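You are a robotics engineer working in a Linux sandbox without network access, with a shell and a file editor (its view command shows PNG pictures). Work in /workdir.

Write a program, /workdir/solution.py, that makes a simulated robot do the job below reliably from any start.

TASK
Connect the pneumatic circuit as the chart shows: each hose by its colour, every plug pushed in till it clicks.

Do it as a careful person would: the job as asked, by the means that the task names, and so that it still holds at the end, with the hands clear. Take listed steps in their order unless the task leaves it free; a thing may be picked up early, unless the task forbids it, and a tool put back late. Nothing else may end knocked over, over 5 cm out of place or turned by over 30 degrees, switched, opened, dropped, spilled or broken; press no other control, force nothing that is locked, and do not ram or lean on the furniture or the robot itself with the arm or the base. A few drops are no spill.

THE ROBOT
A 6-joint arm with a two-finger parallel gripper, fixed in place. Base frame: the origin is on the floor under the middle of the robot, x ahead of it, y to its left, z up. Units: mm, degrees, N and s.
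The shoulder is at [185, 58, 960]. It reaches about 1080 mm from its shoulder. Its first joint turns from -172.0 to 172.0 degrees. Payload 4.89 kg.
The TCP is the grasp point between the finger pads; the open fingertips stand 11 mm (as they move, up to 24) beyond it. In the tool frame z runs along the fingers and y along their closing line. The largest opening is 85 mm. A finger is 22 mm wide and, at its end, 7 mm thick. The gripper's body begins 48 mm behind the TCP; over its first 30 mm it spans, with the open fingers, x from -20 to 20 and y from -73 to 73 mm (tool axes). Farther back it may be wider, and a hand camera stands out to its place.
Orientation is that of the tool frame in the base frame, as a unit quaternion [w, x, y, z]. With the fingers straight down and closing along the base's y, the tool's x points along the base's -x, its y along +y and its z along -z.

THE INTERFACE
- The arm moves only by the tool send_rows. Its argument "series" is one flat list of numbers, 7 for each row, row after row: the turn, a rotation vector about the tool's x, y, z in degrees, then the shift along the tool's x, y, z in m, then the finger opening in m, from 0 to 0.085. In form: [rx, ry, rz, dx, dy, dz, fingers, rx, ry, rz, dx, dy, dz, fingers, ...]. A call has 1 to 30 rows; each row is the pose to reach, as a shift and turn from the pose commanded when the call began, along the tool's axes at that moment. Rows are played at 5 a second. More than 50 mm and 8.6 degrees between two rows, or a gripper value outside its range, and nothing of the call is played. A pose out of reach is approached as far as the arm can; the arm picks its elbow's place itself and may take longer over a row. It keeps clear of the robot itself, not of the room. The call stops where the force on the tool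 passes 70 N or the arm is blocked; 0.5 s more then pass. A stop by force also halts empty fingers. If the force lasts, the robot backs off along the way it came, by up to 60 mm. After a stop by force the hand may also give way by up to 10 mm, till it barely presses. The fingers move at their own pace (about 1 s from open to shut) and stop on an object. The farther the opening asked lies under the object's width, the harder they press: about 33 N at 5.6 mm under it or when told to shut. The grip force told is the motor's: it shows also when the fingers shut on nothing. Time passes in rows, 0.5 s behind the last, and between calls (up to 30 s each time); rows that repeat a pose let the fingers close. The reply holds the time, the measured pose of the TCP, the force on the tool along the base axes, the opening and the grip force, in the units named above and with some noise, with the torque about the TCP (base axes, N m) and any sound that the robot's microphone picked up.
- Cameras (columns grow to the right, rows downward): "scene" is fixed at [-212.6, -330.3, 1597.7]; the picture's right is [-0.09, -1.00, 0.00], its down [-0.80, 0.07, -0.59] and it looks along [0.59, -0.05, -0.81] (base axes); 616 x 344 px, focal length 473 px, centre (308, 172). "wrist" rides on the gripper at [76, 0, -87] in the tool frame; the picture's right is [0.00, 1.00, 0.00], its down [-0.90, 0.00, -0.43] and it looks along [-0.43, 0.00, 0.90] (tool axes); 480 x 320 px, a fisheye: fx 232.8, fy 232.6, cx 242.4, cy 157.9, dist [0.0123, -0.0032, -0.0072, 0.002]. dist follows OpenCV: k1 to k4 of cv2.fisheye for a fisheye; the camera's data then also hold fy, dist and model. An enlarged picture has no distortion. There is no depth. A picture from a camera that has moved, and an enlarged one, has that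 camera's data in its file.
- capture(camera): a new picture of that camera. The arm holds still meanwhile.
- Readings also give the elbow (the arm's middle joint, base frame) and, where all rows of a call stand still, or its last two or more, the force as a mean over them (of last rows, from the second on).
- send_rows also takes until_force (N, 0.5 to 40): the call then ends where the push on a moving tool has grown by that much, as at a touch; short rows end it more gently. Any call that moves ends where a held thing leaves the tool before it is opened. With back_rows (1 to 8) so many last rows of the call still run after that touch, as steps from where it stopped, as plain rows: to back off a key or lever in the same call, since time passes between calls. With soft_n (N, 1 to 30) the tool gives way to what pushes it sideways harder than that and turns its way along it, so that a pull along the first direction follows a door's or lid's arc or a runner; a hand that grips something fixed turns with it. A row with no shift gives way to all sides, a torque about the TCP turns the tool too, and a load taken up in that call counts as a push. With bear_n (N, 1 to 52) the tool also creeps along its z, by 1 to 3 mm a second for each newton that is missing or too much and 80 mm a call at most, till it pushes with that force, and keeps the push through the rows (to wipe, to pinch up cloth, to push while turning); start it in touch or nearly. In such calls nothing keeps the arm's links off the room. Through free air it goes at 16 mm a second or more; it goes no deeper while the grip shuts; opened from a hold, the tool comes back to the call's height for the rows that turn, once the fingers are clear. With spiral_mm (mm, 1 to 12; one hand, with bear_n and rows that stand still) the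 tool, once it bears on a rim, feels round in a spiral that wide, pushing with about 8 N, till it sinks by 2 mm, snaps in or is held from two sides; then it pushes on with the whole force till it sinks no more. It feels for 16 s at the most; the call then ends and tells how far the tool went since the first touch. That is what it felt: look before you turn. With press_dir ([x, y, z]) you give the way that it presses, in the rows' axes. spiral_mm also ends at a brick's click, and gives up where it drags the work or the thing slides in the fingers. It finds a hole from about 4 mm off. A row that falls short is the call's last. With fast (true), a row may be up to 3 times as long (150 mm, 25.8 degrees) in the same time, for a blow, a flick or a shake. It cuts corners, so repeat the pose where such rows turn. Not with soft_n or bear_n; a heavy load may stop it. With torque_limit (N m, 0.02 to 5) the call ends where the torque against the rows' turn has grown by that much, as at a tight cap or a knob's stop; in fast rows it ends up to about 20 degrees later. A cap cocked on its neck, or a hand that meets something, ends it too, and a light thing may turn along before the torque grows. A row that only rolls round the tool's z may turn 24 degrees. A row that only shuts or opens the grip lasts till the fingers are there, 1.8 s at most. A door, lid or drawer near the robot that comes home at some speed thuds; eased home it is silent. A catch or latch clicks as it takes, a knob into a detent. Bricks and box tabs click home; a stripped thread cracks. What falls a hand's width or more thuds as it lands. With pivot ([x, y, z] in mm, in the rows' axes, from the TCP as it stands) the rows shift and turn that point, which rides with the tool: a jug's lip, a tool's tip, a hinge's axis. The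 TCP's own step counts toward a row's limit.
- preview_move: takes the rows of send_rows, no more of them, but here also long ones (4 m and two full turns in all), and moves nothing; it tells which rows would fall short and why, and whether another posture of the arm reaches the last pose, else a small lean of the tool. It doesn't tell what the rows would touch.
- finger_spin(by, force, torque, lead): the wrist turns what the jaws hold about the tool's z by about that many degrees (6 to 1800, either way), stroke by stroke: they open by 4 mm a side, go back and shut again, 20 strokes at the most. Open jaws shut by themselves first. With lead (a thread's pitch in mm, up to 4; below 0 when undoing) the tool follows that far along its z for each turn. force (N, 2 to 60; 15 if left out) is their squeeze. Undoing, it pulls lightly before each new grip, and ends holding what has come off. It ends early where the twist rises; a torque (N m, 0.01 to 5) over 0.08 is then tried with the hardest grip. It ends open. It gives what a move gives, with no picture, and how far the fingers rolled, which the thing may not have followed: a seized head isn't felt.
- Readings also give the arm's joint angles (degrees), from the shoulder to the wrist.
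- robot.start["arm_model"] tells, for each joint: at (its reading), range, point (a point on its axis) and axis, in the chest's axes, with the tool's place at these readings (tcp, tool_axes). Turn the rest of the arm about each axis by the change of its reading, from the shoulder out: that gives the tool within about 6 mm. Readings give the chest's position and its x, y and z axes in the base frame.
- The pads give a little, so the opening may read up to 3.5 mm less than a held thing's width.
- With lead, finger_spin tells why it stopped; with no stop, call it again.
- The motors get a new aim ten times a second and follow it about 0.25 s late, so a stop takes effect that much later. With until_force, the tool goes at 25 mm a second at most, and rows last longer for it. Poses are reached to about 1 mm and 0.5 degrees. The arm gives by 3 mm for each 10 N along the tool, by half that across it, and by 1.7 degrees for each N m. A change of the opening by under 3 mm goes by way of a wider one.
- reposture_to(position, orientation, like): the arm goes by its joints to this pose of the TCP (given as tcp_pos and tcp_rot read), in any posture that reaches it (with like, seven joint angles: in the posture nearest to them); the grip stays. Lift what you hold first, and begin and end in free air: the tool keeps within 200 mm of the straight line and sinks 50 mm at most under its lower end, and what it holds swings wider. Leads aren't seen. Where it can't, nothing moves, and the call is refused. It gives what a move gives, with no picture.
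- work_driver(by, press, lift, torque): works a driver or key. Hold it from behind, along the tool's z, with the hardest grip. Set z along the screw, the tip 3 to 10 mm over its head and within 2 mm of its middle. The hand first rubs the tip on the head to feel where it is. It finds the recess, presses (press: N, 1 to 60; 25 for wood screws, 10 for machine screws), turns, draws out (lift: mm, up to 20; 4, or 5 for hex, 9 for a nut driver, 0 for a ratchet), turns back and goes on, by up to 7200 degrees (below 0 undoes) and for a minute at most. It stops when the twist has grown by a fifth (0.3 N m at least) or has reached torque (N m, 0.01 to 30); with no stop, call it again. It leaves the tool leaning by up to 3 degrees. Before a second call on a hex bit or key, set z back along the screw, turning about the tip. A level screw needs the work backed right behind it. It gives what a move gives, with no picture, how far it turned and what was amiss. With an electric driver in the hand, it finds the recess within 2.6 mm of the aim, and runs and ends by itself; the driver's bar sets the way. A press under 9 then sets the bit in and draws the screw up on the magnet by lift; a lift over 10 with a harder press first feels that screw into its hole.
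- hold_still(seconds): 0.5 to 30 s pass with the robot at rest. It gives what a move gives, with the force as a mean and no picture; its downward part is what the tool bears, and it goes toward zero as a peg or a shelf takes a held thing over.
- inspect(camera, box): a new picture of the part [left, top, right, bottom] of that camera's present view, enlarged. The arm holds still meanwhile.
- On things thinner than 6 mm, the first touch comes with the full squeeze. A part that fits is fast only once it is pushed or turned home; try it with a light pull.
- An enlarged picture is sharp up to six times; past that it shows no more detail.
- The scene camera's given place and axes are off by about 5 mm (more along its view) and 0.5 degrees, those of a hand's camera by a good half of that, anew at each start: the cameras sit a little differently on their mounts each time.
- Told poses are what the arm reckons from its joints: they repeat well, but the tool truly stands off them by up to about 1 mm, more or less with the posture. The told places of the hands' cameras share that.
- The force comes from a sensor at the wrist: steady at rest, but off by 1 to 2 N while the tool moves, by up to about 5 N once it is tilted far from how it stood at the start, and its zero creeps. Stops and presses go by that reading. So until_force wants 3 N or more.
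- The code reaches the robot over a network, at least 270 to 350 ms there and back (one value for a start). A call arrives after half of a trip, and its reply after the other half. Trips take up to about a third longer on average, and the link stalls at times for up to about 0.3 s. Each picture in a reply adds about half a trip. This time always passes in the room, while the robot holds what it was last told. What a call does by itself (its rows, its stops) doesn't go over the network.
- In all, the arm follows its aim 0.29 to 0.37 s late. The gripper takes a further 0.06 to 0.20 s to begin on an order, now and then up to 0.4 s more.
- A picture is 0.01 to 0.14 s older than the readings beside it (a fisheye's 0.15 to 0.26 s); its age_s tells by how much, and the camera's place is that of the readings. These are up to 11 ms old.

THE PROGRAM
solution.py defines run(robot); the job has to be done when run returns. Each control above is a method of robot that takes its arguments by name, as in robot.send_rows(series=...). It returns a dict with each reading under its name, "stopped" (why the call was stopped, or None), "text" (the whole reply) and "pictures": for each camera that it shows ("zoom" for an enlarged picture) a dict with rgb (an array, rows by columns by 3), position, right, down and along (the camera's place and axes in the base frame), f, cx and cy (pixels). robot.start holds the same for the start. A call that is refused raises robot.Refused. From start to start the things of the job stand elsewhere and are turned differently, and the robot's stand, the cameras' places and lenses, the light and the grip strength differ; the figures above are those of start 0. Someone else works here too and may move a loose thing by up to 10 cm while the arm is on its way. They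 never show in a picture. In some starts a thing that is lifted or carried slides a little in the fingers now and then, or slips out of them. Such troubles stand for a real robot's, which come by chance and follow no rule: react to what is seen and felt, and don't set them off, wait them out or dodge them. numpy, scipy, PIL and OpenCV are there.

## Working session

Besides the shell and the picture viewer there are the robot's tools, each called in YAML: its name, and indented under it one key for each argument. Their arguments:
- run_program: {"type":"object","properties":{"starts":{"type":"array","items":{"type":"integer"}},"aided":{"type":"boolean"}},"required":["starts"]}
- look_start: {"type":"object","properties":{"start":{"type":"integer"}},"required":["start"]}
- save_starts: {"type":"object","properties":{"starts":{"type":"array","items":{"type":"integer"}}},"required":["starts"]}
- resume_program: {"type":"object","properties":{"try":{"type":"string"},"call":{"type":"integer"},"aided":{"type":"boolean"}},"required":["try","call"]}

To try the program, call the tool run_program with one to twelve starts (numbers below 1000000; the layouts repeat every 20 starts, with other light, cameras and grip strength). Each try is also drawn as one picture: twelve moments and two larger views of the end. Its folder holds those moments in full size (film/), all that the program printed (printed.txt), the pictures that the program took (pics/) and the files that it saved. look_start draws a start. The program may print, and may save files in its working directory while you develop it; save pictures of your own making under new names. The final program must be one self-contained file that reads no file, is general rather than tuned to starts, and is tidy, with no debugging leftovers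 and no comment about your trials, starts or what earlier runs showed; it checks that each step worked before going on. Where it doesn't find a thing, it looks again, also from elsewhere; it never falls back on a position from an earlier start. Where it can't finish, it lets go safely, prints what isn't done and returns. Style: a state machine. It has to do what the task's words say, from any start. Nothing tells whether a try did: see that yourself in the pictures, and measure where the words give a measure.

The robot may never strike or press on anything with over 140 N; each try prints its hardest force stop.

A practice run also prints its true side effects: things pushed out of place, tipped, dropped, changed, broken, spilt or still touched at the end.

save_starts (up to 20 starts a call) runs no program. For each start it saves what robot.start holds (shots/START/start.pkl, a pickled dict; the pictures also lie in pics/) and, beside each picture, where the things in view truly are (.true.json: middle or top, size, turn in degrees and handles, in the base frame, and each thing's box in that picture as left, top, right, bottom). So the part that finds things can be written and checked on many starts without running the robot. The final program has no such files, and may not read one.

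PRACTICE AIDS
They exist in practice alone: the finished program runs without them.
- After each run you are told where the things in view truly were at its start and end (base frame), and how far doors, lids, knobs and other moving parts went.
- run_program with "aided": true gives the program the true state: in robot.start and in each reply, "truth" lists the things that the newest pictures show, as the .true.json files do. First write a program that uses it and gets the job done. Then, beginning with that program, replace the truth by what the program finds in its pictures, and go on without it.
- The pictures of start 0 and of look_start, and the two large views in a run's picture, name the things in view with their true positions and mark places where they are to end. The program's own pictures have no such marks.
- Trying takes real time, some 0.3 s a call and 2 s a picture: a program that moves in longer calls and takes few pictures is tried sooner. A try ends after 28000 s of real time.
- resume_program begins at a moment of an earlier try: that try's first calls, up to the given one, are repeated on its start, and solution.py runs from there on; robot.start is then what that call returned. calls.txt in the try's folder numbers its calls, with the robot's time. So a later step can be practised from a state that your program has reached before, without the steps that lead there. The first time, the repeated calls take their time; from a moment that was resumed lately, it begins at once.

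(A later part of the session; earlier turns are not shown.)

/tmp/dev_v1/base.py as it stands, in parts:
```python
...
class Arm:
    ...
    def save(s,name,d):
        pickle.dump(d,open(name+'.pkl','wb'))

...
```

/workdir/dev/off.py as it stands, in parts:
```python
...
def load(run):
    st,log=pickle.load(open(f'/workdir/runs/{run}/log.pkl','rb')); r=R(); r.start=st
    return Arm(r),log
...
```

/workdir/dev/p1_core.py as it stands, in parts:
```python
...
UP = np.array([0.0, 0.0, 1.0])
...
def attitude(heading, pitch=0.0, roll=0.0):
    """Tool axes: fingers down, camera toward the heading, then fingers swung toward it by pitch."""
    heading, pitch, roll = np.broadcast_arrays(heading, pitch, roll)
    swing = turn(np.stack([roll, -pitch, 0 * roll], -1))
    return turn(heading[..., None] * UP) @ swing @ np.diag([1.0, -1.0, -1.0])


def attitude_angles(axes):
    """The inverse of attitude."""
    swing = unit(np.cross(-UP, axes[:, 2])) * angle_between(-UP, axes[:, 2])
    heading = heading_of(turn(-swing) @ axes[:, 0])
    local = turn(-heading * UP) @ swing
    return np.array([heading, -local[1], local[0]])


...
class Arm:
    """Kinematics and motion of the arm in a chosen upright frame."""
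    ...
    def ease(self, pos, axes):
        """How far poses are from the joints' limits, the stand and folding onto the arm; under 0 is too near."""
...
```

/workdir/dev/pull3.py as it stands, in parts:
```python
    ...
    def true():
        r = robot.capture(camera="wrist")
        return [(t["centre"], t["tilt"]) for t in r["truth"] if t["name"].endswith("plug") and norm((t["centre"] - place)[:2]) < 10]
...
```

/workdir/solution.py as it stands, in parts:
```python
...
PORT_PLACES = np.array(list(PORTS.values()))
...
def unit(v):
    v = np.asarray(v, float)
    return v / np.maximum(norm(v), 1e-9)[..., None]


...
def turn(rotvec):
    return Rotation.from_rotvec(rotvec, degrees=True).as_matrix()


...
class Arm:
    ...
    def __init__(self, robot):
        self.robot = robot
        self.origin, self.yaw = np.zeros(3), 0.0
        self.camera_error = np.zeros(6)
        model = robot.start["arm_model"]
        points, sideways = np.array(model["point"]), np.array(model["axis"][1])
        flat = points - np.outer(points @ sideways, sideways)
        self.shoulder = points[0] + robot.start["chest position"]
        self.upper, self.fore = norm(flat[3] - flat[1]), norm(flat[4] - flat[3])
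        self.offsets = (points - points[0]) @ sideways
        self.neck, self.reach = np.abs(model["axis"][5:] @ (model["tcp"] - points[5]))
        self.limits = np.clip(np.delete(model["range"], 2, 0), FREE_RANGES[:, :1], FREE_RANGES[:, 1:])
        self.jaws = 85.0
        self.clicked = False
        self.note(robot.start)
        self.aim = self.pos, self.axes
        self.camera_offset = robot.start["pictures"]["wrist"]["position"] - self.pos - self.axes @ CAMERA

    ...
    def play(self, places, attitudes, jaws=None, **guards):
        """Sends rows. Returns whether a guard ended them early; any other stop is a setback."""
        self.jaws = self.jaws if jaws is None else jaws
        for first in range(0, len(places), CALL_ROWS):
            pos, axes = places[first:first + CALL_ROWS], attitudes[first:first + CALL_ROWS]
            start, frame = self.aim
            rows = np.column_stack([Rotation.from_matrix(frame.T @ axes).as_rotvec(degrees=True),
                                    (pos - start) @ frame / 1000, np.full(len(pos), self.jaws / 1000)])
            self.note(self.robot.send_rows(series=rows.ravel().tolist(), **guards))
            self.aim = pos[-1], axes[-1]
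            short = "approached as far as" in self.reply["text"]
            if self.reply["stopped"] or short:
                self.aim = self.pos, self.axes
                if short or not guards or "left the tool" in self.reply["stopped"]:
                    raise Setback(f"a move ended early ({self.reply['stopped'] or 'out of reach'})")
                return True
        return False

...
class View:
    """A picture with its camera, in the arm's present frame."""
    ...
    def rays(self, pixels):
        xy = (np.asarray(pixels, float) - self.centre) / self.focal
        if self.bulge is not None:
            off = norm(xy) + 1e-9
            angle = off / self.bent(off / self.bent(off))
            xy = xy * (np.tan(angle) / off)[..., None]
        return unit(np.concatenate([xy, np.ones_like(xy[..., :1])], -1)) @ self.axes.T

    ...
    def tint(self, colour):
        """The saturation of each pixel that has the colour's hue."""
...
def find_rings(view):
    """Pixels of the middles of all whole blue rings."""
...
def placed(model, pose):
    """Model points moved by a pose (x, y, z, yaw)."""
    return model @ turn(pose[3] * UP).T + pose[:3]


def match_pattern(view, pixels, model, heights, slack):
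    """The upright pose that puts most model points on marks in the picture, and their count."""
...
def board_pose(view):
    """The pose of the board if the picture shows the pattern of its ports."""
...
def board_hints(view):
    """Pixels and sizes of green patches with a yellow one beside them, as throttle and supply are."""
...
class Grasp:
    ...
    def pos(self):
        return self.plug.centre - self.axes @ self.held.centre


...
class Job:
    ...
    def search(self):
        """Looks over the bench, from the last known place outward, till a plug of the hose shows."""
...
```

View /tmp/s86.png

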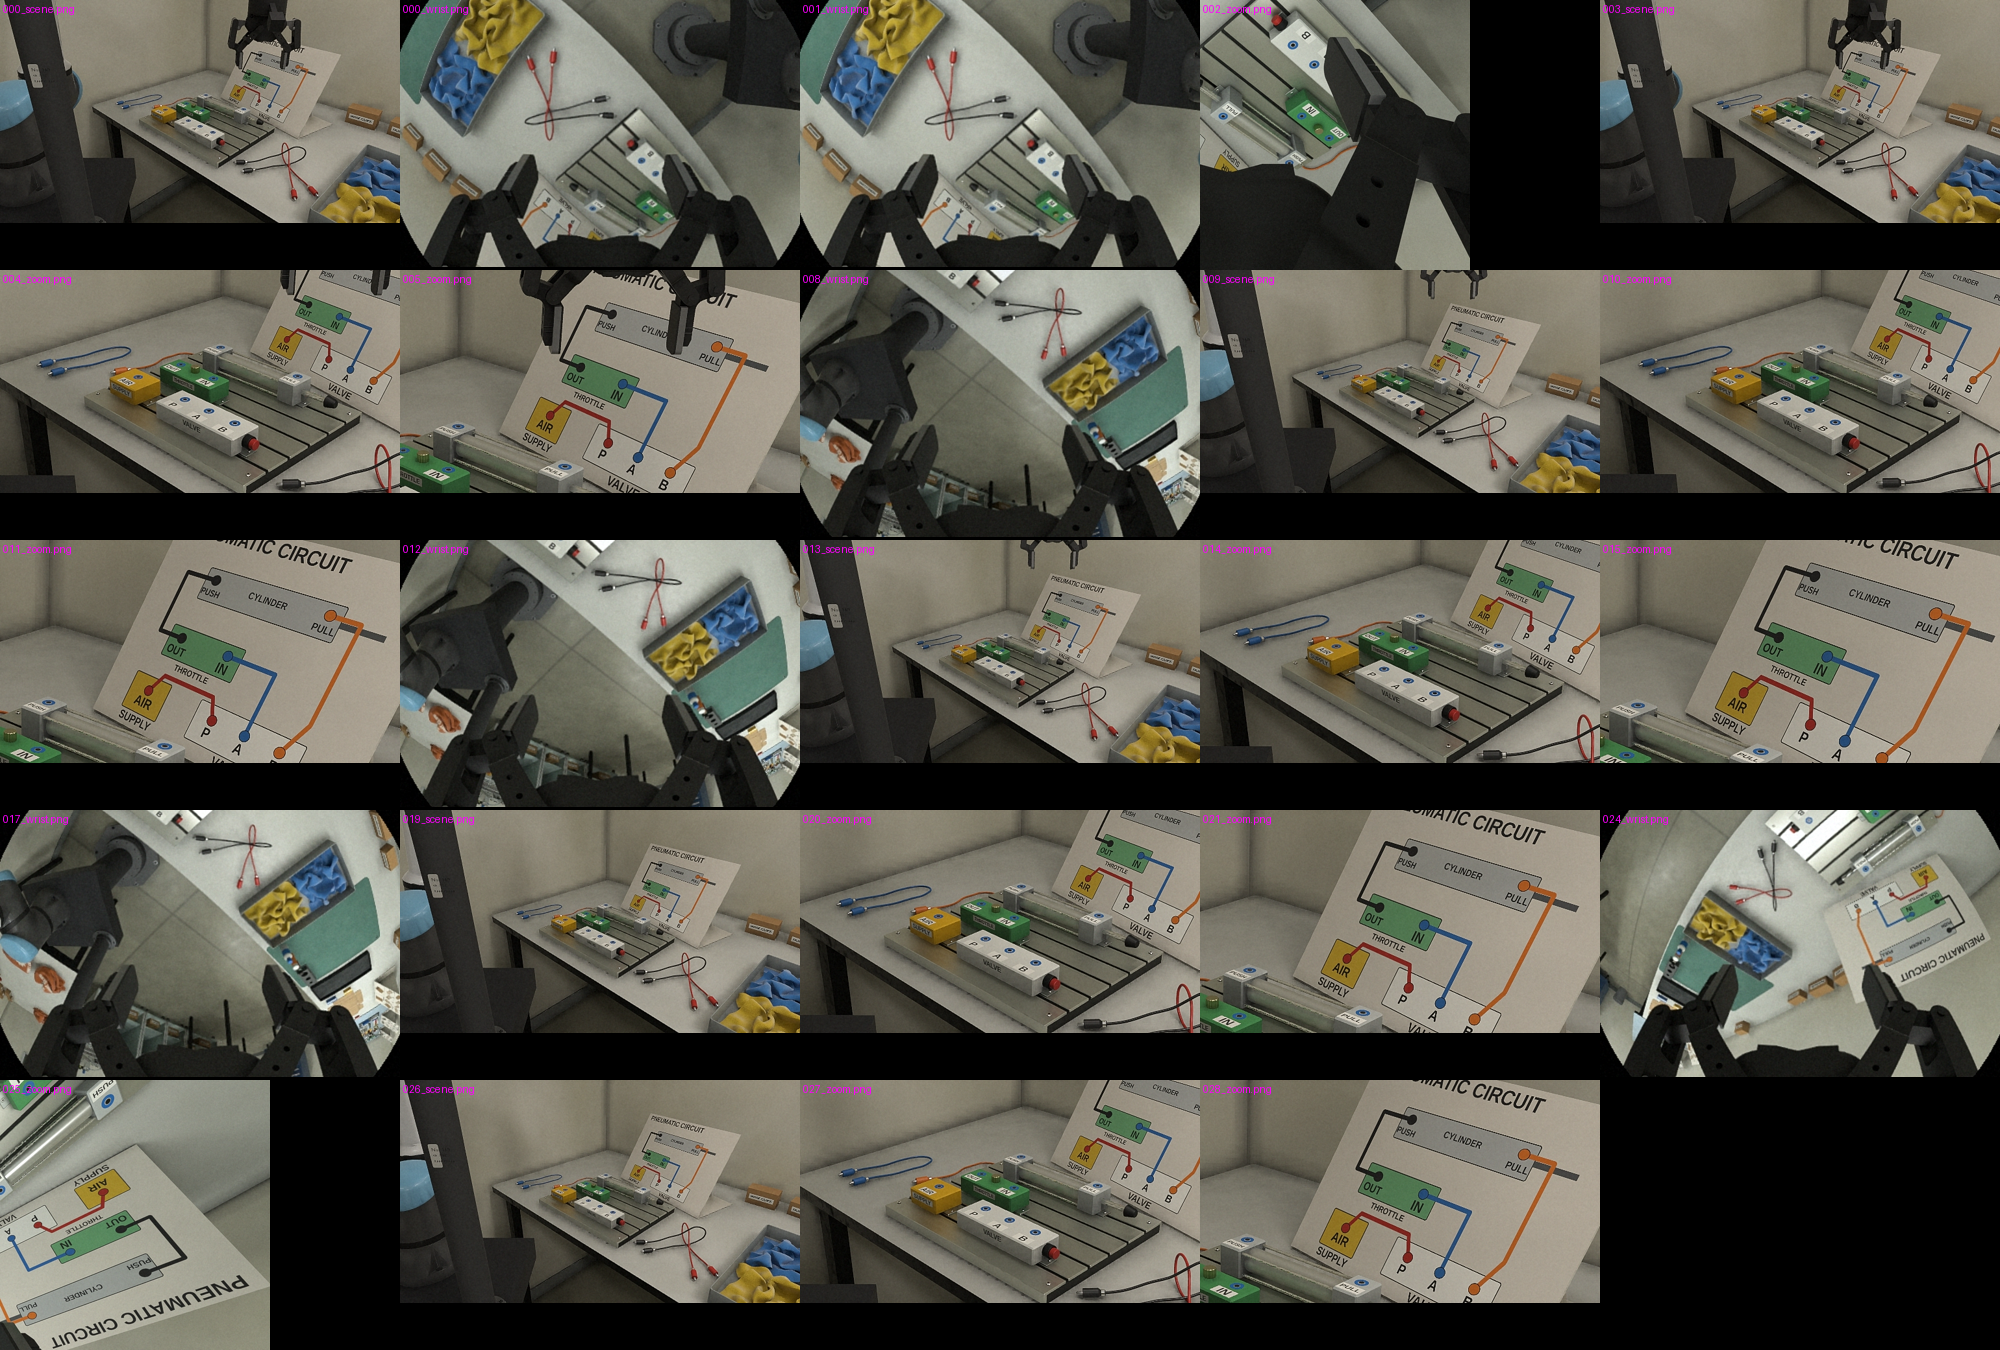

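```bash
cd /workdir; cat > /tmp/b86.py <<'E'
import sys,json,glob,numpy as np
sys.path.insert(0,'/workdir')
from solution import *
from PIL import Image
def pic(f):
    d=json.load(open(f[:-4]+'.json')); d={k:(np.array(v,float) if isinstance(v,list) else v) for k,v in d.items()}
    d['rgb']=np.array(Image.open(f).convert('RGB')); return d
if __name__=='__main__':
  for n in ('004','010','014','020','027','032'):
    f=f'runs/037_start86/pics/{n}_zoom.png'; p=pic(f)
    v=View(p,np.zeros(3),0.0,np.zeros(6))
    r=find_rings(v)
    heights = np.arange(v.pos[2] - 1400, v.pos[2] - 150, 8.0)
    pose,c=match_pattern(v,r,PORT_PLACES,heights,7.0)
    print(n,len(r),c,pose,r.round().tolist())
    if n=='004':
        t=v.tint('blue'); im=np.vstack([v.rgb,np.dstack([(t*400).clip(0,255),(t>0.25)*255,(t*400).clip(0,255)]).astype(np.uint8)])
        Image.fromarray(im).resize((1232,1376),0).save('/tmp/t.png')
        outlines, nesting = cv2.findContours((t > 0.25).astype(np.uint8), cv2.RETR_CCOMP, cv2.CHAIN_APPROX_NONE)
        for k,o in enumerate(outlines):
            if nesting[0,k,3]<0 and len(o)>5:
                m,(a,b),_=cv2.fitEllipse(o); print('   ',np.round(m),len(o),round(a,1),round(b,1),round(cv2.contourArea(o)/(np.pi*a*b/4),3))
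E
python3 /tmp/b86.py
```

```text
004 6 4 [ 455.92951444 -264.95517505  757.4        -135.44114719] [[88.0, 156.0], [72.0, 143.0], [361.0, 236.0], [321.0, 217.0], [284.0, 199.0], [328.0, 167.0]]
    [361. 236.] 37 8.2 16.5 0.985
    [321. 217.] 34 7.1 15.9 0.965
    [284. 199.] 34 6.4 15.6 0.969
    [328. 167.] 30 6.1 13.4 0.971
    [208. 165.] 7 2.2 2.7 0.538
    [215. 164.] 15 1.8 7.1 0.725
    [458. 164.] 32 5.5 15.7 0.949
    [ 88. 156.] 53 11.7 22.9 0.943
    [278. 146.] 29 5.2 13.3 0.966
    [ 72. 143.] 51 11.2 22.0 0.947
    [141. 136.] 431 19.1 136.8 0.205
    [339. 119.] 27 4.4 14.1 0.931
    [667.  41.] 252 101.6 239.6 0.031
010 6 4 [ 455.83165245 -264.97132032  757.4        -135.42909722] [[91.0, 155.0], [74.0, 142.0], [362.0, 235.0], [322.0, 216.0], [286.0, 198.0], [329.0, 166.0]]
014 6 4 [ 455.97269281 -265.03537419  757.4        -135.44359918] [[83.0, 155.0], [66.0, 142.0], [361.0, 236.0], [321.0, 217.0], [283.0, 199.0], [328.0, 166.0]]
020 6 4 [ 455.90242601 -265.02455149  757.4        -135.40849069] [[88.0, 155.0], [71.0, 142.0], [363.0, 235.0], [322.0, 216.0], [285.0, 198.0], [330.0, 166.0]]
027 6 4 [ 455.90531668 -264.9588124   757.4        -135.4232956 ] [[91.0, 155.0], [74.0, 142.0], [362.0, 235.0], [322.0, 216.0], [286.0, 198.0], [329.0, 166.0]]
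032 10 8 [ 468.13550591 -266.04064653  729.7        -134.92879949] [[171.0, 75.0], [215.0, 127.0], [439.0, 334.0], [255.0, 174.0], [453.0, 362.0], [36.0, 253.0], [190.0, 257.0], [329.0, 261.0], [243.0, 309.0], [167.0, 361.0]]
```

View /tmp/t.png

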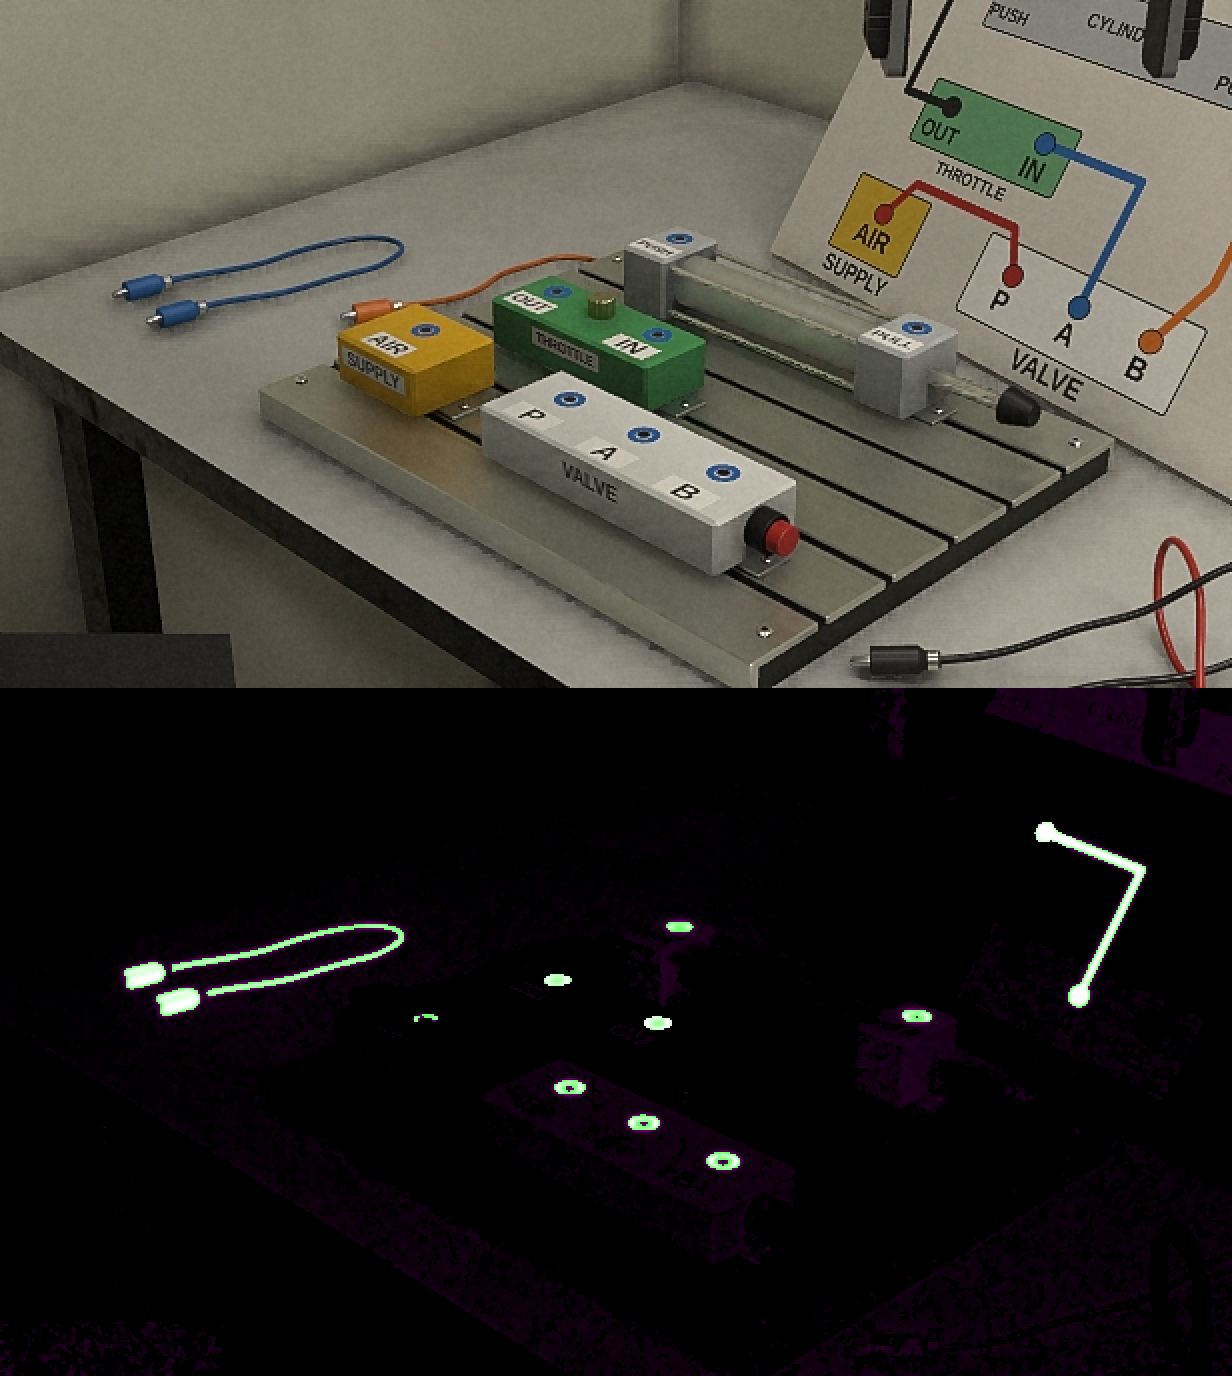

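```bash
cd /workdir; grep -n "find_rings" solution.py; ls shots | tr '\n' ' '; cat > /tmp/b.py <<'E'
import sys; sys.path.insert(0,'/tmp')
from b86 import *
import re,os
seen={}
for d in sorted(glob.glob('runs/0*_start*')):
    s=int(re.search(r'start(\d+)',d).group(1))
    if not os.path.exists(d+'/calls.txt'): continue
    calls=[l.split()[-1] for l in open(d+'/calls.txt') if l.strip()]
    if 'send_rows' not in calls or calls[0]!='capture' or not glob.glob(d+'/pics/001_wrist.png'): continue
    seen[s]=(d,calls)
for s,(d,calls) in sorted(seen.items()):
    n=calls.index('send_rows')
    fs=sorted(glob.glob(d+'/pics/*.png'))[2:2+n]
    out=[]
    for f in fs:
        v=View(pic(f),np.zeros(3),0.0,np.zeros(6)); r=find_rings(v)
        heights = np.arange(v.pos[2] - 1400, v.pos[2] - 150, 8.0)
        pose,c=match_pattern(v,r,PORT_PLACES,heights,7.0)
        out.append(f.split('_')[-1][0]+str(c))
    sc=pic(d+'/pics/000_scene.png')['position']
    el=unit(sc-placed(np.array([120,90,54.]),pose))[2] if pose is not None else np.nan
    print(s,' '.join(out),'steep %.2f'%el,end=' | ')
E
python3 /tmp/b.py
```

```text
434:def find_rings(view):
482:    pose, count = match_pattern(view, find_rings(view), PORT_PLACES, heights, 7.0)
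504:        rings = find_rings(view)
0 1 10 11 12 13 14 15 16 17 18 19 2 3 4 5 6 7 8 9 0 w7 steep 0.77 | 3 w0 z6 s0 z7 steep 0.93 | 9 w0 z6 steep 0.96 | 12 w8 steep 0.74 | 20 w0 z6 steep 0.92 | 21 w5 z7 steep 0.56 | 22 w6 steep 0.79 | 23 w7 steep 0.55 | 24 w0 z8 steep 0.60 | 25 w0 z6 z0 s3 z0 z6 steep 0.71 | 26 w0 z8 steep 0.59 | 27 w5 z8 steep 0.62 | 28 w0 z6 steep 0.79 | 29 w0 s3 z8 steep 0.98 | 30 w3 z8 steep 0.85 | 31 w0 s3 z8 steep 0.96 | 32 w0 z8 steep 0.60 | 33 w0 s3 z8 steep 0.96 | 34 w8 steep 0.79 | 35 w6 steep 0.94 | 36 w0 z5 s3 z8 steep 0.57 | 37 w6 steep 0.74 | 38 w7 steep 0.73 | 39 w4 z8 steep 0.46 | 40 w0 z8 steep 0.95 | 41 w6 steep 0.70 | 42 w0 z4 z3 s0 z8 steep 0.80 | 43 w0 z8 steep 0.78 | 44 w8 steep 0.76 | 45 w3 z7 steep 0.61 | 46 w4 z8 steep 0.62 | 47 w0 z6 steep 0.57 | 48 w7 steep 0.65 | 49 w0 s3 z8 steep 0.92 | 50 w6 steep 0.71 | 51 w7 steep 0.69 | 52 w7 steep 0.67 | 53 w6 steep 0.72 | 54 w6 steep 0.71 | 55 w0 z6 steep 0.63 | 56 w6 steep 0.59 | 57 w5 z6 steep 0.74 | 58 w7 steep 0.63 | 59 w0 s0 z0 z7 steep 0.98 | 60 w8 steep 0.67 | 65 w0 s0 z7 steep 0.95 | 80 w5 z7 steep 0.69 | 81 w0 z6 s0 z0 steep nan | 82 w7 steep 0.84 | 83 w4 s0 z8 steep 0.59 | 84 w0 z6 steep 0.66 | 85 w7 steep 0.63 | 86 w0 z5 s0 z4 z0 steep nan | 87 w8 steep 0.56 | 88 w0 z6 steep 0.62 | 89 w0 z5 s0 z7 steep 0.61 | 
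```

```bash
cd /workdir; head -14 runs/037_start81/calls.txt | tr '\n' ';'; python3 -c "
from PIL import Image, ImageDraw
import glob
fs=sorted(glob.glob('runs/037_start81/pics/*.png'))[2:10]
W=480;H=330
im=Image.new('RGB',(W*4,H*2))
for k,f in enumerate(fs):
    i=Image.open(f).convert('RGB'); i.thumbnail((W,H)); ImageDraw.Draw(i).text((3,3),f.split('/')[-1],fill=(255,0,255)); im.paste(i,(k%4*W,k//4*H))
im.save('/tmp/s81.png')
"; cat dev/final.sh dev/build.sh; cat dev/ed.py; ls shots/0 shots/0/pics; python3 -c "
import json;d=json.load(open('/workdir/shots/0/pics/000_scene.true.json'));print(str(d)[:1500])"
```

```text
1 0.2 s capture;2 0.8 s inspect;3 1.4 s capture;4 1.9 s inspect;5 5.9 s send_rows;6 6.3 s capture;7 6.9 s inspect;8 10.0 s send_rows;9 10.3 s inspect;10 14.3 s send_rows;11 14.7 s inspect;12 18.3 s send_rows;13 18.7 s inspect;14 22.3 s send_rows;cd /workdir/dev; cat p[0-9]_*.py | grep -v -E '^\s+(log|trace)\(' > ../solution.py; python3 -m py_compile ../solution.py; rm -rf ../__pycache__
cd /workdir/dev; cat p[0-9]_*.py hooks.py > ../solution.py; python3 -m py_compile ../solution.py; rm -rf ../__pycache__
def sub(f,*pairs):
    s=open(f).read()
    for a,b in zip(pairs[::2],pairs[1::2]):
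        assert s.count(a)==1,(f,s.count(a),a); s=s.replace(a,b)
    open(f,'w').write(s)
def between(f,a,b,new):
    s=open(f).read(); assert s.count(a)==1,(f,a); i=s.index(a); j=s.index(b,i+len(a)) if b else len(s)
    open(f,'w').write(s[:i]+new+s[j:])
shots/0:
pics
start.pkl

shots/0/pics:
000_scene.json
000_scene.png
000_scene.true.json
000_wrist.json
000_wrist.png
000_wrist.true.json
{'time_s': 0.0, 'things': [{'name': 'red hose', 'centre': [262.0, -723.0, 743.0], 'corners': [[216.0, -647.0, 747.0], [181.0, -685.0, 747.0], [299.0, -779.0, 742.0], [324.0, -759.0, 742.0]], 'top_z': 747.0, 'box': [449, 188, 502, 249]}, {'name': 'red hose plug', 'centre': [202.0, -634.0, 747.0], 'size': [14.0, 14.0, 42.0], 'yaw': -132.0, 'tilt': 90, 'foot_top_z': [740.0, 754.0], 'box': [439, 234, 451, 251]}, {'name': 'red hose plug', 'centre': [167.0, -673.0, 747.0], 'size': [14.0, 14.0, 42.0], 'yaw': -132.0, 'tilt': 90, 'foot_top_z': [740.0, 754.0], 'box': [463, 248, 475, 265]}, {'name': 'blue hose', 'centre': [695.0, -125.0, 743.0], 'corners': [[654.0, -46.0, 747.0], [616.0, -82.0, 747.0], [736.0, -186.0, 742.0], [755.0, -161.0, 742.0]], 'top_z': 747.0, 'box': [168, 72, 225, 112]}, {'name': 'blue hose plug', 'centre': [641.0, -32.0, 747.0], 'size': [14.0, 14.0, 42.0], 'yaw': -136.0, 'tilt': 90, 'foot_top_z': [740.0, 754.0], 'box': [155, 101, 169, 112]}, {'name': 'blue hose plug', 'centre': [603.0, -68.0, 747.0], 'size': [14.0, 14.0, 42.0], 'yaw': -136.0, 'tilt': 90, 'foot_top_z': [740.0, 754.0], 'box': [168, 111, 183, 122]}, {'name': 'black hose', 'centre': [259.0, -554.0, 743.0], 'corners': [[193.0, -487.0, 747.0], [178.0, -537.0, 747.0], [306.0, -606.0, 742.0], [325.0, -579.0, 742.0]], 'top_z': 747.0, 'box': [372, 194, 421, 256]}, {'name': 'black hose plug', 'centre': [175.0, -482.0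, 747.0], 'size': [14.0, 14.0, 42.0], 'yaw': -106.0, 'tilt': 90, 'foot_top_z': [740.0, 754.
```

View /tmp/s81.png

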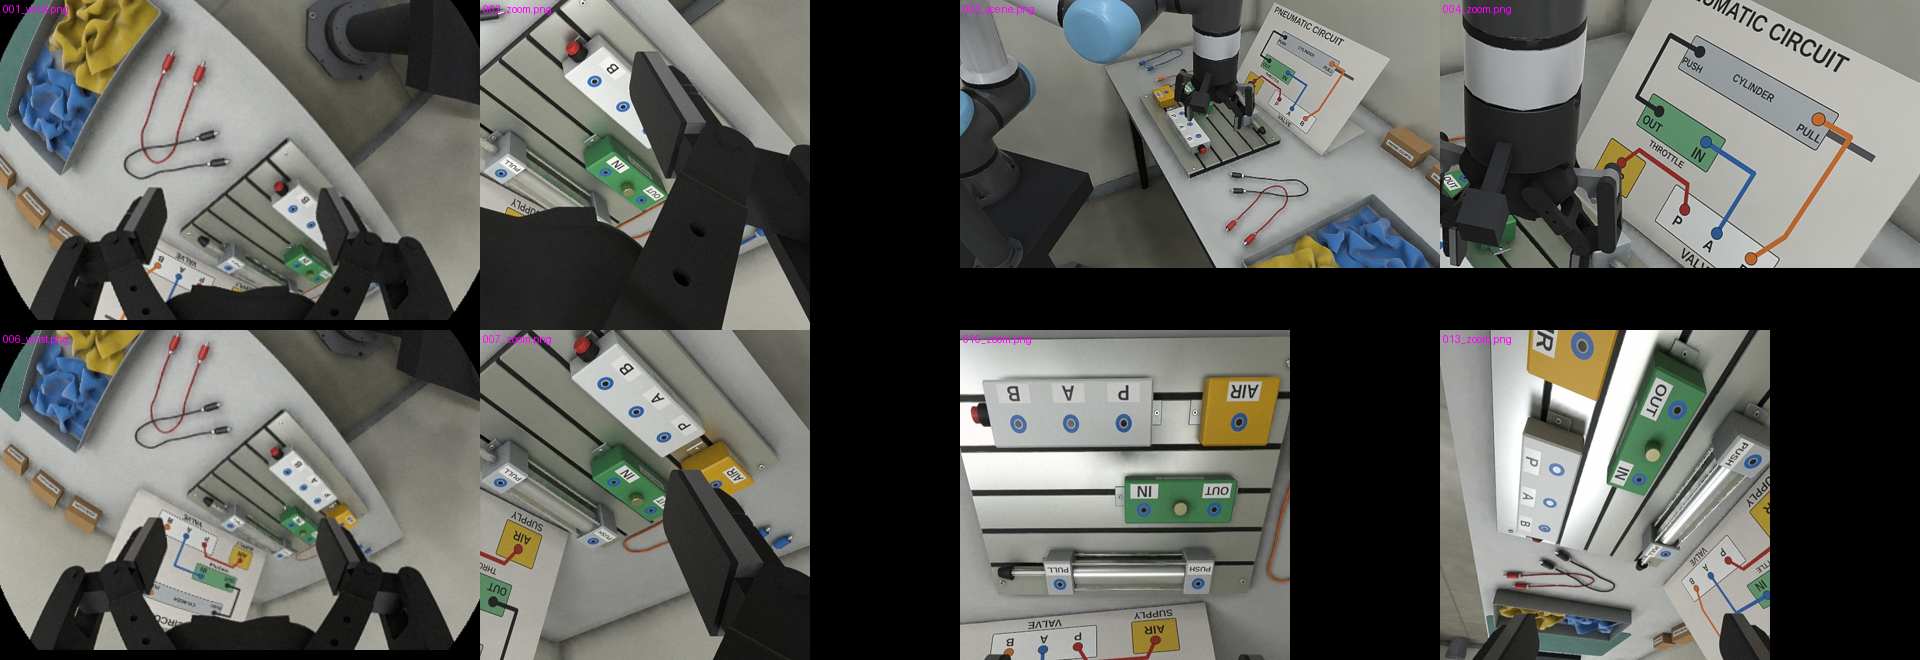

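```bash
cd /workdir; sed -n 808,958p solution.py; sed -n 1222,1241p solution.py
```

```text
        scores = np.hstack([sample(columns, pixels[:, :len(flanks)]), sample(rows, pixels[:, len(flanks):])]).mean(1)
        k = (scores - np.abs(tries) @ [0.002, 0, 0.015, 0.001]).argmax()
        best = tries[k]
    return Plug(centres[k], axes[k], score=scores[k])


# ---------------------------------------------------------------- room

def hand_balls(jaws):
    """The hand as balls (x, y, z, radius) in the tool frame; the fingertips come first."""
    tips = [(x, 3.5, z, 3.5) for x in (-8, 0, 8) for z in (21, 14, 7)]
    finger = [(0, 9, 12, 7), (0, 10, -1, 10), (0, 11, -16, 11), (0, 14, -35, 18), (0, 15, -58, 21)]
    balls = [(x, side * (jaws / 2 + y), z, r) for x, y, z, r in tips + finger for side in (-1, 1)]
    body = [(0, 0, -72, 26), (0, 0, -102, 40), (0, 0, -130, 40), (-44, 0, -106, 20), (-44, 0, -124, 20)]
    camera = [(80, 0, -94, 21), (66, 0, -114, 14), (50, 0, -126, 14)]
    return np.array(balls + body + camera, float)


FINGERTIPS, FINGERS = 18, 24  # so many of the first balls


class Room:
    """What is known of the things on the bench, and how near the arm comes to them."""

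    def __init__(self, arm):
        self.arm = arm
        self.chart = None
        self.hoses = {colour: np.empty((0, 3)) for colour in COLOURS}
        self.plugs = []
        self.seated = {}

    def chart_distance(self, points):
        if self.chart is None:
            return box_distance(points, np.array([-240, 250, 0]), np.array([430, 500, 265]))
        local = (points - self.chart[:3]) @ turn(self.chart[3] * UP)
        return np.maximum(box_distance(local, *CHART_BOX), local @ np.cross([1, 0, 0], CHART_SLOPE))

    def distance(self, points):
        """From the table, the board, the wall, the chart and the rest that must not be touched."""
        near = np.minimum(points[..., 2], np.minimum(points[..., 0] - WALL, self.chart_distance(points) - 8))
        for low, high in [*BOXES, *CLUTTER]:
            near = np.minimum(near, box_distance(points, low, high))
        for port in self.seated:
            near = np.minimum(near, Plug.seated_in(port).distance(points))
        return near

    def balls(self, pos, axes, jaws):
        """Middles and radii of the balls that make up hand, wrist and forearm, for many poses."""
        hand = hand_balls(jaws)
        middles, radii = [pos[..., None, :] + hand[:, :3] @ np.swapaxes(axes, -1, -2)], [hand[:, 3]]
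        _, links = self.arm.solve(pos, axes)
        for name, count in (("wrist 3", 3), ("wrist 2", 3), ("wrist 1", 3), ("forearm", 7)):
            start, end, radius = links[name]
            middles.append(np.linspace(start, end, count, axis=-2))
            radii.append(np.full(count, radius))
        return np.nan_to_num(np.concatenate(middles, -2), nan=-1000.0), np.concatenate(radii)

    def gaps(self, pos, axes, jaws):
        middles, radii = self.balls(pos, axes, jaws)
        return self.distance(middles) - radii

    def allows(self, pos, axes, jaws, gap=5.0):
        return (self.gaps(pos, axes, jaws).min(-1) > gap) & (self.arm.ease(pos, axes) > 0)

    def update(self, views, target):
        """Replaces what is known of the hoses by what the views show, as far as they all reach."""
        def covers(points):
            return np.all([view.contains(view.project(points), 20 * view.scale(target)) for view in views], 0)

        def wanted(points):
            behind = points + np.multiply.outer(np.arange(0, 101, 10), unit(points - views[0].pos))
            return covers(points) & (self.chart_distance(behind).min(0) > 5)

        self.plugs = [plug for plug in self.plugs if not covers(plug.centre)]
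        for colour in COLOURS:
            points, plugs = find_hose(views, colour, target)
            old = self.hoses[colour]
            self.hoses[colour] = np.vstack([old[~covers(old)], points[wanted(points)]])
            self.plugs += [plug for plug in plugs if wanted(plug.centre)]
        seated = [Plug.seated_in(port) for port in self.seated]
        self.plugs = [plug for plug in distinct(self.plugs) if all(other.distance(plug.centre) > 5 for other in seated)]
        for colour, points in self.hoses.items():
            for plug in self.plugs + seated:
                points = points[plug.distance(points) > (7 if colour == "black" else 2)]
            self.hoses[colour] = points
        shadows = cKDTree(self.hose_cloud(but="black")).query(self.hoses["black"])[0] < 8
        self.hoses["black"] = self.hoses["black"][~shadows]

    def forget(self, colour):
        self.plugs = [plug for plug in self.plugs if plug.colour != colour]
        self.hoses[colour] = np.empty((0, 3))

    def hose_cloud(self, but=None):
        """Points on all hoses and loose plugs but those of one colour."""
        return np.vstack([points for colour, points in self.hoses.items() if colour != but]
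                         + [plug.at(np.arange(-20, 21, 5.0)) for plug in self.plugs if plug.colour != but])

    def brushes(self, pos, axes, jaws, cloud):
        """0 to 1 for each of the arm's balls: how far it runs into the hoses of the cloud."""
        middles, radii = self.balls(pos, axes, jaws)
        return ramp(cKDTree(cloud).query(middles, distance_upper_bound=60)[0] - radii, 3, -3)

    def way(self, poses, **manner):
        """Rows that lead through the poses, by way of the air over the board if the straight way is not clear."""
        arm = self.arm
        (here, now), (there, then) = arm.aim, poses[0]
        halfway = attitude((arm.angles(here, now)[0] + arm.angles(there, then)[0]) / 2)
        detours = [(min(here[2], there[2]), [])]
        for height in (200.0, TRAVEL_HEIGHT, 400.0):
            start, end, hub = (at_least(p, height) for p in (here, there, HUB))
            detours += [(height, [(start, now), *between, (end, then)])
                        for between in ([], [(hub, halfway)], [(hub, now), (hub, then)])]
        gap = min(15.0, *(self.gaps(*pose, arm.jaws).min() - 2 for pose in [arm.aim, *poses]))
        ease = min(0.0, arm.ease(here, now) - 1)
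        ways = []
        for height, detour in detours:
            rows = arm.route(detour + poses, **manner)
            if self.gaps(*rows, arm.jaws).min() > gap and arm.ease(*rows).min() > ease:
                low = height < TRAVEL_HEIGHT - 10 and norm((there - here)[:2]) > 180
                brushes = self.brushes(*rows, arm.jaws, self.hose_cloud()).sum()
                ways.append((brushes + 0.1 * len(rows[0]) + 5 * low, rows))
        if not ways:
            raise Setback("there is no clear way")
        return min(ways, key=lambda way: way[0])[1]

    def viewpoints(self, target, distance, twist=0.0):
        """Three poses from which the camera looks down on the target, as steeply as the arm allows."""
        spread = 0.21 * distance * level(twist + np.array([15.0, 135.0, 255.0]))
        for share in np.linspace(0, 1, 21):
            middle = (1 - share) * (target + distance * UP) + share * (HUB + 110 * UP + 100 * level(FRONT))
            poses = [viewpoint(target, eye, FRONT) for eye in middle + spread]
            if all(self.allows(*pose, 85.0, 25.0) for pose in poses):
                return poses
        raise Setback("the camera cannot get there")


# ---------------------------------------------------------------- planning

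HEEL, TOE = np.array([-11.0, 0.0, 24.0]), np.array([11.0, 0.0, 24.0])  # the pads' corners in the tool frame
SLANT_COSTS = {45: 0.0, 52: 0.6, 38: 0.6, 30: 2.0}
RELEASE_JAWS = 24.0
ROOT = (PLUG_FACE - PLUG_TAIL) * UP  # from a port to where the hose leaves its plug
HANGING_DROP = 292.0  # from the tip of a plug held upright down to the tip of the one that hangs from it
HANGING_CLEAR = 135.0  # height at which a hanging plug passes over the board and its plugs
LAYING_RUN = 65.0  # straight stretch laid behind a plug's middle, which gives it its direction
LAYING_REACH = 175.0  # from the end of that stretch to the hose's other end
LAYING_ANCHORS = np.array([(x, y, 0) for x in (-215, -150, 410, 490) for y in (-50, 240)], float)


@dataclass
class Grasp:
            return place, legs
    raise Setback("there is no clear place for the hose")


# ---------------------------------------------------------------- the job

BOARD_MIDDLE = np.array([115.0, 90.0, 54.0])
CALIBRATION_EYES = np.array([(115, -20, 440), (-100, 0, 300), (115, -170, 290), (330, 0, 300), (115, -10, 260)], float)
CHART_EYES = np.array([(100, -20, 400), (200, 0, 380), (0, 0, 380), (100, -60, 320), (100, 60, 460)], float)
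SIDE_ZONES = np.array([(-165, 55, 0), (440, 55, 0)], float)
SEARCH_ZONES = np.array([*SIDE_ZONES, (125, 75, 40), (-165, 270, 0), (130, 250, 0), (440, 270, 0),
                         (-120, -100, 0), (130, -100, 0), (380, -100, 0), (640, 80, 30)], float)
PROBES = [(0, 0), (2, 0), (-2, 0), (0, 2), (0, -2), (4, 0), (-4, 0), (2.5, 2), (-2.5, 2), (2.5, -2), (-2.5, -2)]
SWEEPS = [(0, 0), (60, 0), (-60, 0), (0, 45), (0, -45), (180, 0), (0, 90), (0, -90)]  # side to come from, and swing
HOVER = 11.0  # height of a held plug's tip over its port while they are lined up
SEATING_FORCE = 12.5  # N; more than the seal's friction behind the click
ARM_GIVE = 0.27  # mm per N
TUG_FORCE = 4.5  # N; half of what draws a plug out that is home
TRIES_PER_HOSE, TRIES = 12, 30
```

```bash
cd /workdir; cat > /tmp/g.py <<'E'
import sys; sys.path.insert(0,'/tmp')
from b86 import *
import pickle,re
class R: pass
sts={}
for f in glob.glob('shots/*/start.pkl'): sts[int(f.split('/')[1])]=pickle.load(open(f,'rb'))
for s,st in sorted(sts.items()):
    r=R(); r.start=st; arm=Arm(r)
    th=json.load(open(f'shots/{s}/pics/000_scene.true.json'))['things']+json.load(open(f'shots/{s}/pics/000_wrist.true.json'))['things']
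    if s==0: print(sorted({t['name'] for t in th}))
    b=[t for t in th if 'throttle' in t['name'] or 'board' in t['name']]
    start, heading = arm.aim[0], attitude_angles(arm.aim[1])[0]
    aside = unit(np.cross(UP, start - arm.shoulder))
    glances = [(start + 70 * UP + shift * aside, attitude(heading + swing, -15.0)) for shift, swing in ((0, 0), (80, 90), (80, 180), (-80, -90), (-80, 0))]
    print(s,start,round(heading),arm.shoulder.round(),b[0]['centre'] if b else None,round(float(arm.ease(*arm.aim))),[round(float(arm.ease(*g))) for g in glances],np.round(st['pictures']['scene']['position']))
E
python3 /tmp/g.py; cat runs/037_start86/pics/000_wrist.json | tr -d ' \n' | cut -c1-300
```

```text
['black hose', 'black hose plug', 'blue hose', 'blue hose plug', 'circuit chart', 'orange hose', 'orange hose plug', 'red hose', 'red hose plug']
0 [ 418.1 -451.5 1086.7] 180 [ 60.  -0. 960.] None 40 [31, 21, 42, 33, 23] [-213. -330. 1598.]
1 [ 589.7 -234.5 1035.8] 180 [ 60.   0. 960.] None 54 [54, 47, 18, 43, 53] [-433. -743. 1752.]
2 [ 450.7 -420.5 1110.5] 180 [ 60.  -0. 960.] None 44 [34, 25, 39, 36, 26] [ -65. -789. 1569.]
3 [ 137.1 -543.7 1097.9] 180 [ 60.   0. 960.] None 9 [-2, -6, 20, -3, -10] [ 488.   37. 1778.]
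4 [ 141.5 -412.1 1081.8] 180 [ 60.  -0. 960.] None 8 [-5, -5, 24, -7, -15] [ -44. -824. 1578.]
5 [ 582.3  -14.  1097.7] 180 [ 60.  -0. 960.] None 54 [59, 49, -2, 40, 57] [-440. -678. 1586.]
6 [ 522.1 -204.  1100.1] 180 [ 60.   0. 960.] None 54 [54, 45, 18, 43, 48] [-235. -349. 1613.]
7 [ 250.6 -449.2 1075.9] 180 [ 60.   0. 960.] None 22 [12, 6, 35, 12, 3] [-531. -441. 1662.]
8 [ 497.8 -399.9 1037.5] 180 [ 60.   0. 960.] None 49 [44, 29, 34, 45, 36] [-203. -366. 1415.]
9 [ 122.  -466.8 1042.9] 180 [ 60.   0. 960.] None 6 [-3, -7, 23, -6, -12] [ 273. -273. 1803.]
10 [ 126.  -613.9 1049.4] 180 [ 60.   0. 960.] None 9 [2, -7, 21, 0, -6] [ 159. -214. 1770.]
11 [ 102.3 -501.6 1095.3] 180 [ 60.   0. 960.] None 4 [-7, -7, 17, -9, -16] [ 250. -199. 1824.]
12 [ 504.4 -290.3 1069.2] 180 [ 60.   0. 960.] None 54 [50, 37, 26, 45, 41] [-123. -454. 1538.]
13 [ 338.5 -321.1 1060.6] -180 [ 60.   0. 960.] None 38 [28, 20, 41, 29, 17] [-136. -699. 1629.]
14 [ 387.9 -360.7 1110.8] 180 [ 60.   0. 960.] None 41 [30, 23, 40, 32, 20] [-312. -782. 1787.]
15 [ 274.8 -332.3 1021.1] 180 [ 60.   0. 960.] None 28 [18, 13, 41, 17, 7] [ 419.  -76. 1806.]
16 [ 423.1 -319.7 1044.7] 180 [ 60.   0. 960.] None 48 [40, 28, 34, 42, 31] [-1013.  -469.  1746.]
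17 [ 381.2 -286.8 1081.8] 180 [ 60.   0. 960.] None 45 [34, 27, 34, 37, 24] [-363. -752. 1828.]
18 [ 253.9 -549.1 1026.1] 180 [ 60.   0. 960.] None 21 [15, 4, 35, 13, 7] [-610. -695. 1604.]
19 [ 520.7 -345.5 1030.8] 180 [ 60.   0. 960.] None 54 [49, 34, 29, 45, 41] [-299. -502. 1358.]
{"position":[59.1,-520.5,1148.8],"right":[-0.0007,1.0,0.001],"down":[0.9036,0.0002,0.4284],"along":[0.4284,0.0012,-0.9036],"f":232.8,"cx":242.4,"cy":157.9,"fy":232.6,"dist":[0.0123,-0.0032,-0.0072,0.002],"model":"fisheye","age_s":0.214}
```

```bash
cd /workdir; cat > /tmp/h.py <<'E'
import sys; sys.path.insert(0,'/tmp')
from b86 import *
import solution as S
import re,os
seen={}
for d in sorted(glob.glob('runs/0*_start*')):
    s=int(re.search(r'start(\d+)',d).group(1))
    if not os.path.exists(d+'/calls.txt'): continue
    calls=[l.split()[-1] for l in open(d+'/calls.txt') if l.strip()]
    if 'send_rows' not in calls or calls[0]!='capture' or not glob.glob(d+'/pics/001_wrist.png'): continue
    seen[s]=(d,calls)
V=lambda f:View(pic(f),np.zeros(3),0.0,np.zeros(6))
for s,(d,calls) in sorted(seen.items()):
    pose=next(p for p in (board_pose(V(f)) for f in sorted(glob.glob(d+'/pics/0*_zoom.png'))) if p is not None)
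    back=turn(-pose[3]*UP); out=[]
    for c in ('wrist','scene'):
        v=V(f'{d}/pics/000_{c}.png')
        if c=='wrist': eye=back@(v.pos-pose[:3])
        for px,half in board_hints(v):
            pl=v.pos+v.rays(px)*v.focal[0]*80*3.5/half
            out.append(c[0]+str((back@(pl-pose[:3])/10).round().astype(int).tolist()).replace(' ',''))
    print(s,pose.round().astype(int).tolist(),'eye',(eye/10).round().astype(int).tolist(),*out)
E
python3 /tmp/h.py
```

```text
0 [468, -266, 741, -135] eye [22, 4, 43] w[2,10,-8] w[-31,60,-20] s[-6,25,-19] s[-77,134,-84]
3 [607, -195, 746, -135] eye [63, -14, 44] w[-24,21,-18] s[2,76,-51] s[16,35,-75]
9 [573, -231, 754, -135] eye [54, -21, 38] w[-57,45,-37] s[-1,20,-39] s[-6,88,-67]
12 [579, -233, 740, -135] eye [15, -6, 42] w[3,13,-8] s[-10,19,-18] s[-42,97,-50]
20 [474, -268, 736, -135] eye [54, -17, 43] w[-14,21,-15] s[-1,22,-32] s[-30,84,-65]
21 [543, -267, 743, -135] eye [-9, -18, 42] w[10,20,-14] w[24,62,-6] s[-43,28,-34] s[-75,90,-50]
22 [506, -303, 746, -135] eye [4, -22, 46] w[6,16,-7] s[-26,15,-40] s[-56,67,-44]
23 [617, -201, 737, -135] eye [24, -8, 43] w[0,14,-10] w[-33,86,-27] s[-26,37,-23] s[-108,150,-61]
24 [502, -297, 748, -135] eye [-21, -24, 46] w[29,37,-32] w[29,99,-23] s[-43,32,-37] s[-71,91,-42]
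25 [583, -162, 741, -135] eye [44, -8, 45] w[-7,15,-14] w[-19,75,-23] s[-33,72,-33] s[-51,37,-66]
26 [470, -267, 736, -135] eye [42, -19, 44] w[-10,23,-16] s[-22,38,-25]
27 [541, -341, 745, -135] eye [22, -21, 43] w[0,21,-12] s[-27,37,-30] s[-41,110,-42]
28 [609, -197, 746, -135] eye [59, -22, 37] w[-85,58,-48] s[-20,27,-36] s[-51,116,-81]
29 [573, -235, 739, -135] eye [58, -7, 39] s[3,15,-32] s[1,88,-80]
30 [438, -295, 744, -135] eye [-22, -15, 40] w[12,15,-6] w[10,73,-7] s[-15,16,-32] s[-73,89,-77]
31 [437, -302, 730, -135] eye [40, -10, 37] s[8,27,-71] s[-12,69,-58]
32 [571, -228, 738, -135] eye [48, -16, 45] w[-13,21,-17] s[-50,67,-63] s[-60,64,-57]
33 [448, -297, 731, -135] eye [55, -13, 44] w[-12,18,-13] s[4,21,-41] s[13,80,-65]
34 [575, -298, 748, -135] eye [4, -10, 40] w[6,13,-4] s[-24,30,-42] s[-88,111,-82]
35 [607, -195, 739, -135] eye [33, 0, 36] w[-9,16,-21] s[10,83,-61] s[27,33,-95]
36 [461, -260, 761, -135] eye [47, -6, 44] w[-16,21,-25] s[-121,107,-113] s[-141,113,-117]
37 [503, -303, 740, -135] eye [20, -13, 46] w[2,16,-10] w[-22,70,-13] s[-121,54,-134] s[-139,108,-118]
38 [436, -303, 736, -135] eye [6, -13, 42] w[6,16,-8] s[-26,20,-32] s[-37,73,-27]
39 [538, -198, 745, -135] eye [41, -15, 38] w[-5,18,-10] s[-28,34,-18] s[-106,147,-40]
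40 [463, -264, 740, -135] eye [45, -20, 39] w[-25,38,-34] w[-41,41,-35] s[-5,18,-30] s[-30,64,-48]
41 [542, -263, 744, -135] eye [24, -11, 45] w[2,13,-6] s[-29,23,-35] s[-61,85,-62]
42 [504, -310, 738, -135] eye [58, -17, 39] w[-52,41,-44] w[-78,46,-49] s[-20,14,-30] s[-63,72,-49]
43 [616, -194, 734, -135] eye [-14, -33, 40] w[10,21,-7] w[5,80,-7] s[-22,24,-36] s[-67,89,-58]
44 [507, -299, 738, -135] eye [1, -7, 45] w[7,13,-6] w[6,70,-13] s[-21,20,-32] s[-38,71,-35]
45 [583, -161, 737, -135] eye [-9, -24, 44] w[10,21,-12] w[25,73,-11] s[-61,83,-43] s[-75,32,-57] s[-72,35,-67]
46 [466, -264, 745, -135] eye [31, -13, 43] w[0,15,-7] w[-10,95,-26] s[-9,28,-16] s[-30,119,-42]
47 [542, -335, 732, -135] eye [50, -15, 44] w[-11,19,-14] s[-84,86,-81] s[-109,97,-90] s[-88,167,-77]
48 [615, -190, 736, -135] eye [18, -2, 45] w[0,13,-14] s[-48,129,-57] s[-79,87,-90]
49 [579, -240, 721, -135] eye [58, -18, 38] s[-5,36,-65] s[-1,84,-44]
50 [433, -303, 740, -135] eye [-5, -13, 38] w[8,15,-6] s[-21,21,-24] s[-64,85,-37]
51 [435, -300, 740, -135] eye [29, -7, 39] w[1,13,-5] s[-24,22,-29] s[-95,91,-60]
52 [575, -228, 737, -135] eye [9, -7, 38] w[5,13,-5] w[11,110,-34] s[-9,30,-19] s[-25,103,-33]
53 [437, -301, 741, -135] eye [-4, -7, 44] w[9,14,-10] w[20,64,-10] s[-29,23,-36] s[-79,103,-84]
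54 [578, -295, 741, -135] eye [10, -14, 46] w[5,14,-7] s[-61,35,-63] s[-84,93,-50]
55 [614, -191, 746, -136] eye [-9, -28, 45] w[10,21,-10] w[5,93,-15] s[-12,30,-18] s[-63,129,-42]
56 [468, -270, 736, -135] eye [-5, -5, 45] w[8,13,-9] w[9,63,-10] s[-15,27,-16] s[-40,89,-21]
57 [504, -296, 737, -135] eye [-7, -3, 38] w[9,12,-6] w[-2,57,-4] s[-14,16,-21] s[-79,81,-54]
58 [436, -297, 741, -135] eye [6, -12, 43] w[6,17,-11] w[7,106,-29] s[-56,41,-56] s[-128,140,-101]
59 [540, -197, 737, -135] eye [57, -5, 41] s[1,65,-42] s[10,27,-97]
60 [475, -264, 738, -135] eye [14, -1, 36] w[4,11,-4] w[-19,57,-6] s[-13,28,-21] s[-70,109,-49]
65 [588, -178, 733, -135] eye [60, -5, 46] s[-9,25,-60] s[-9,91,-92]
80 [474, -264, 737, -135] eye [35, 3, 45] w[-6,11,-16] w[-45,62,-22] s[-69,80,-91] s[-76,112,-63]
81 [539, -265, 739, -135] eye [46, -11, 36] w[-10,17,-11] s[-32,72,-27]
82 [506, -301, 743, -135] eye [-9, -21, 42] w[9,16,-6] w[2,79,-10] s[-14,16,-29] s[-64,82,-65]
83 [606, -190, 746, -135] eye [49, 1, 38] s[-16,29,-19] s[-76,118,-42]
84 [501, -300, 747, -135] eye [57, -20, 45] w[-67,47,-51] s[-31,19,-30] s[-98,100,-66]
85 [577, -160, 738, -135] eye [-7, -12, 36] w[9,15,-7] w[23,63,-5] s[-17,30,-20] s[-34,98,-32]
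86 [468, -266, 730, -135] eye [47, -11, 42] w[-6,15,-9] s[-22,37,-13] s[-42,120,-20]
87 [534, -334, 743, -135] eye [20, -7, 38] w[3,13,-5] s[-36,113,-36] s[-75,86,-69] s[-66,90,-76]
88 [606, -200, 747, -135] eye [49, -19, 43] w[-42,38,-37]
89 [584, -237, 749, -135] eye [43, -5, 39] w[-14,16,-21] s[-10,29,-17] s[-40,127,-38]
```

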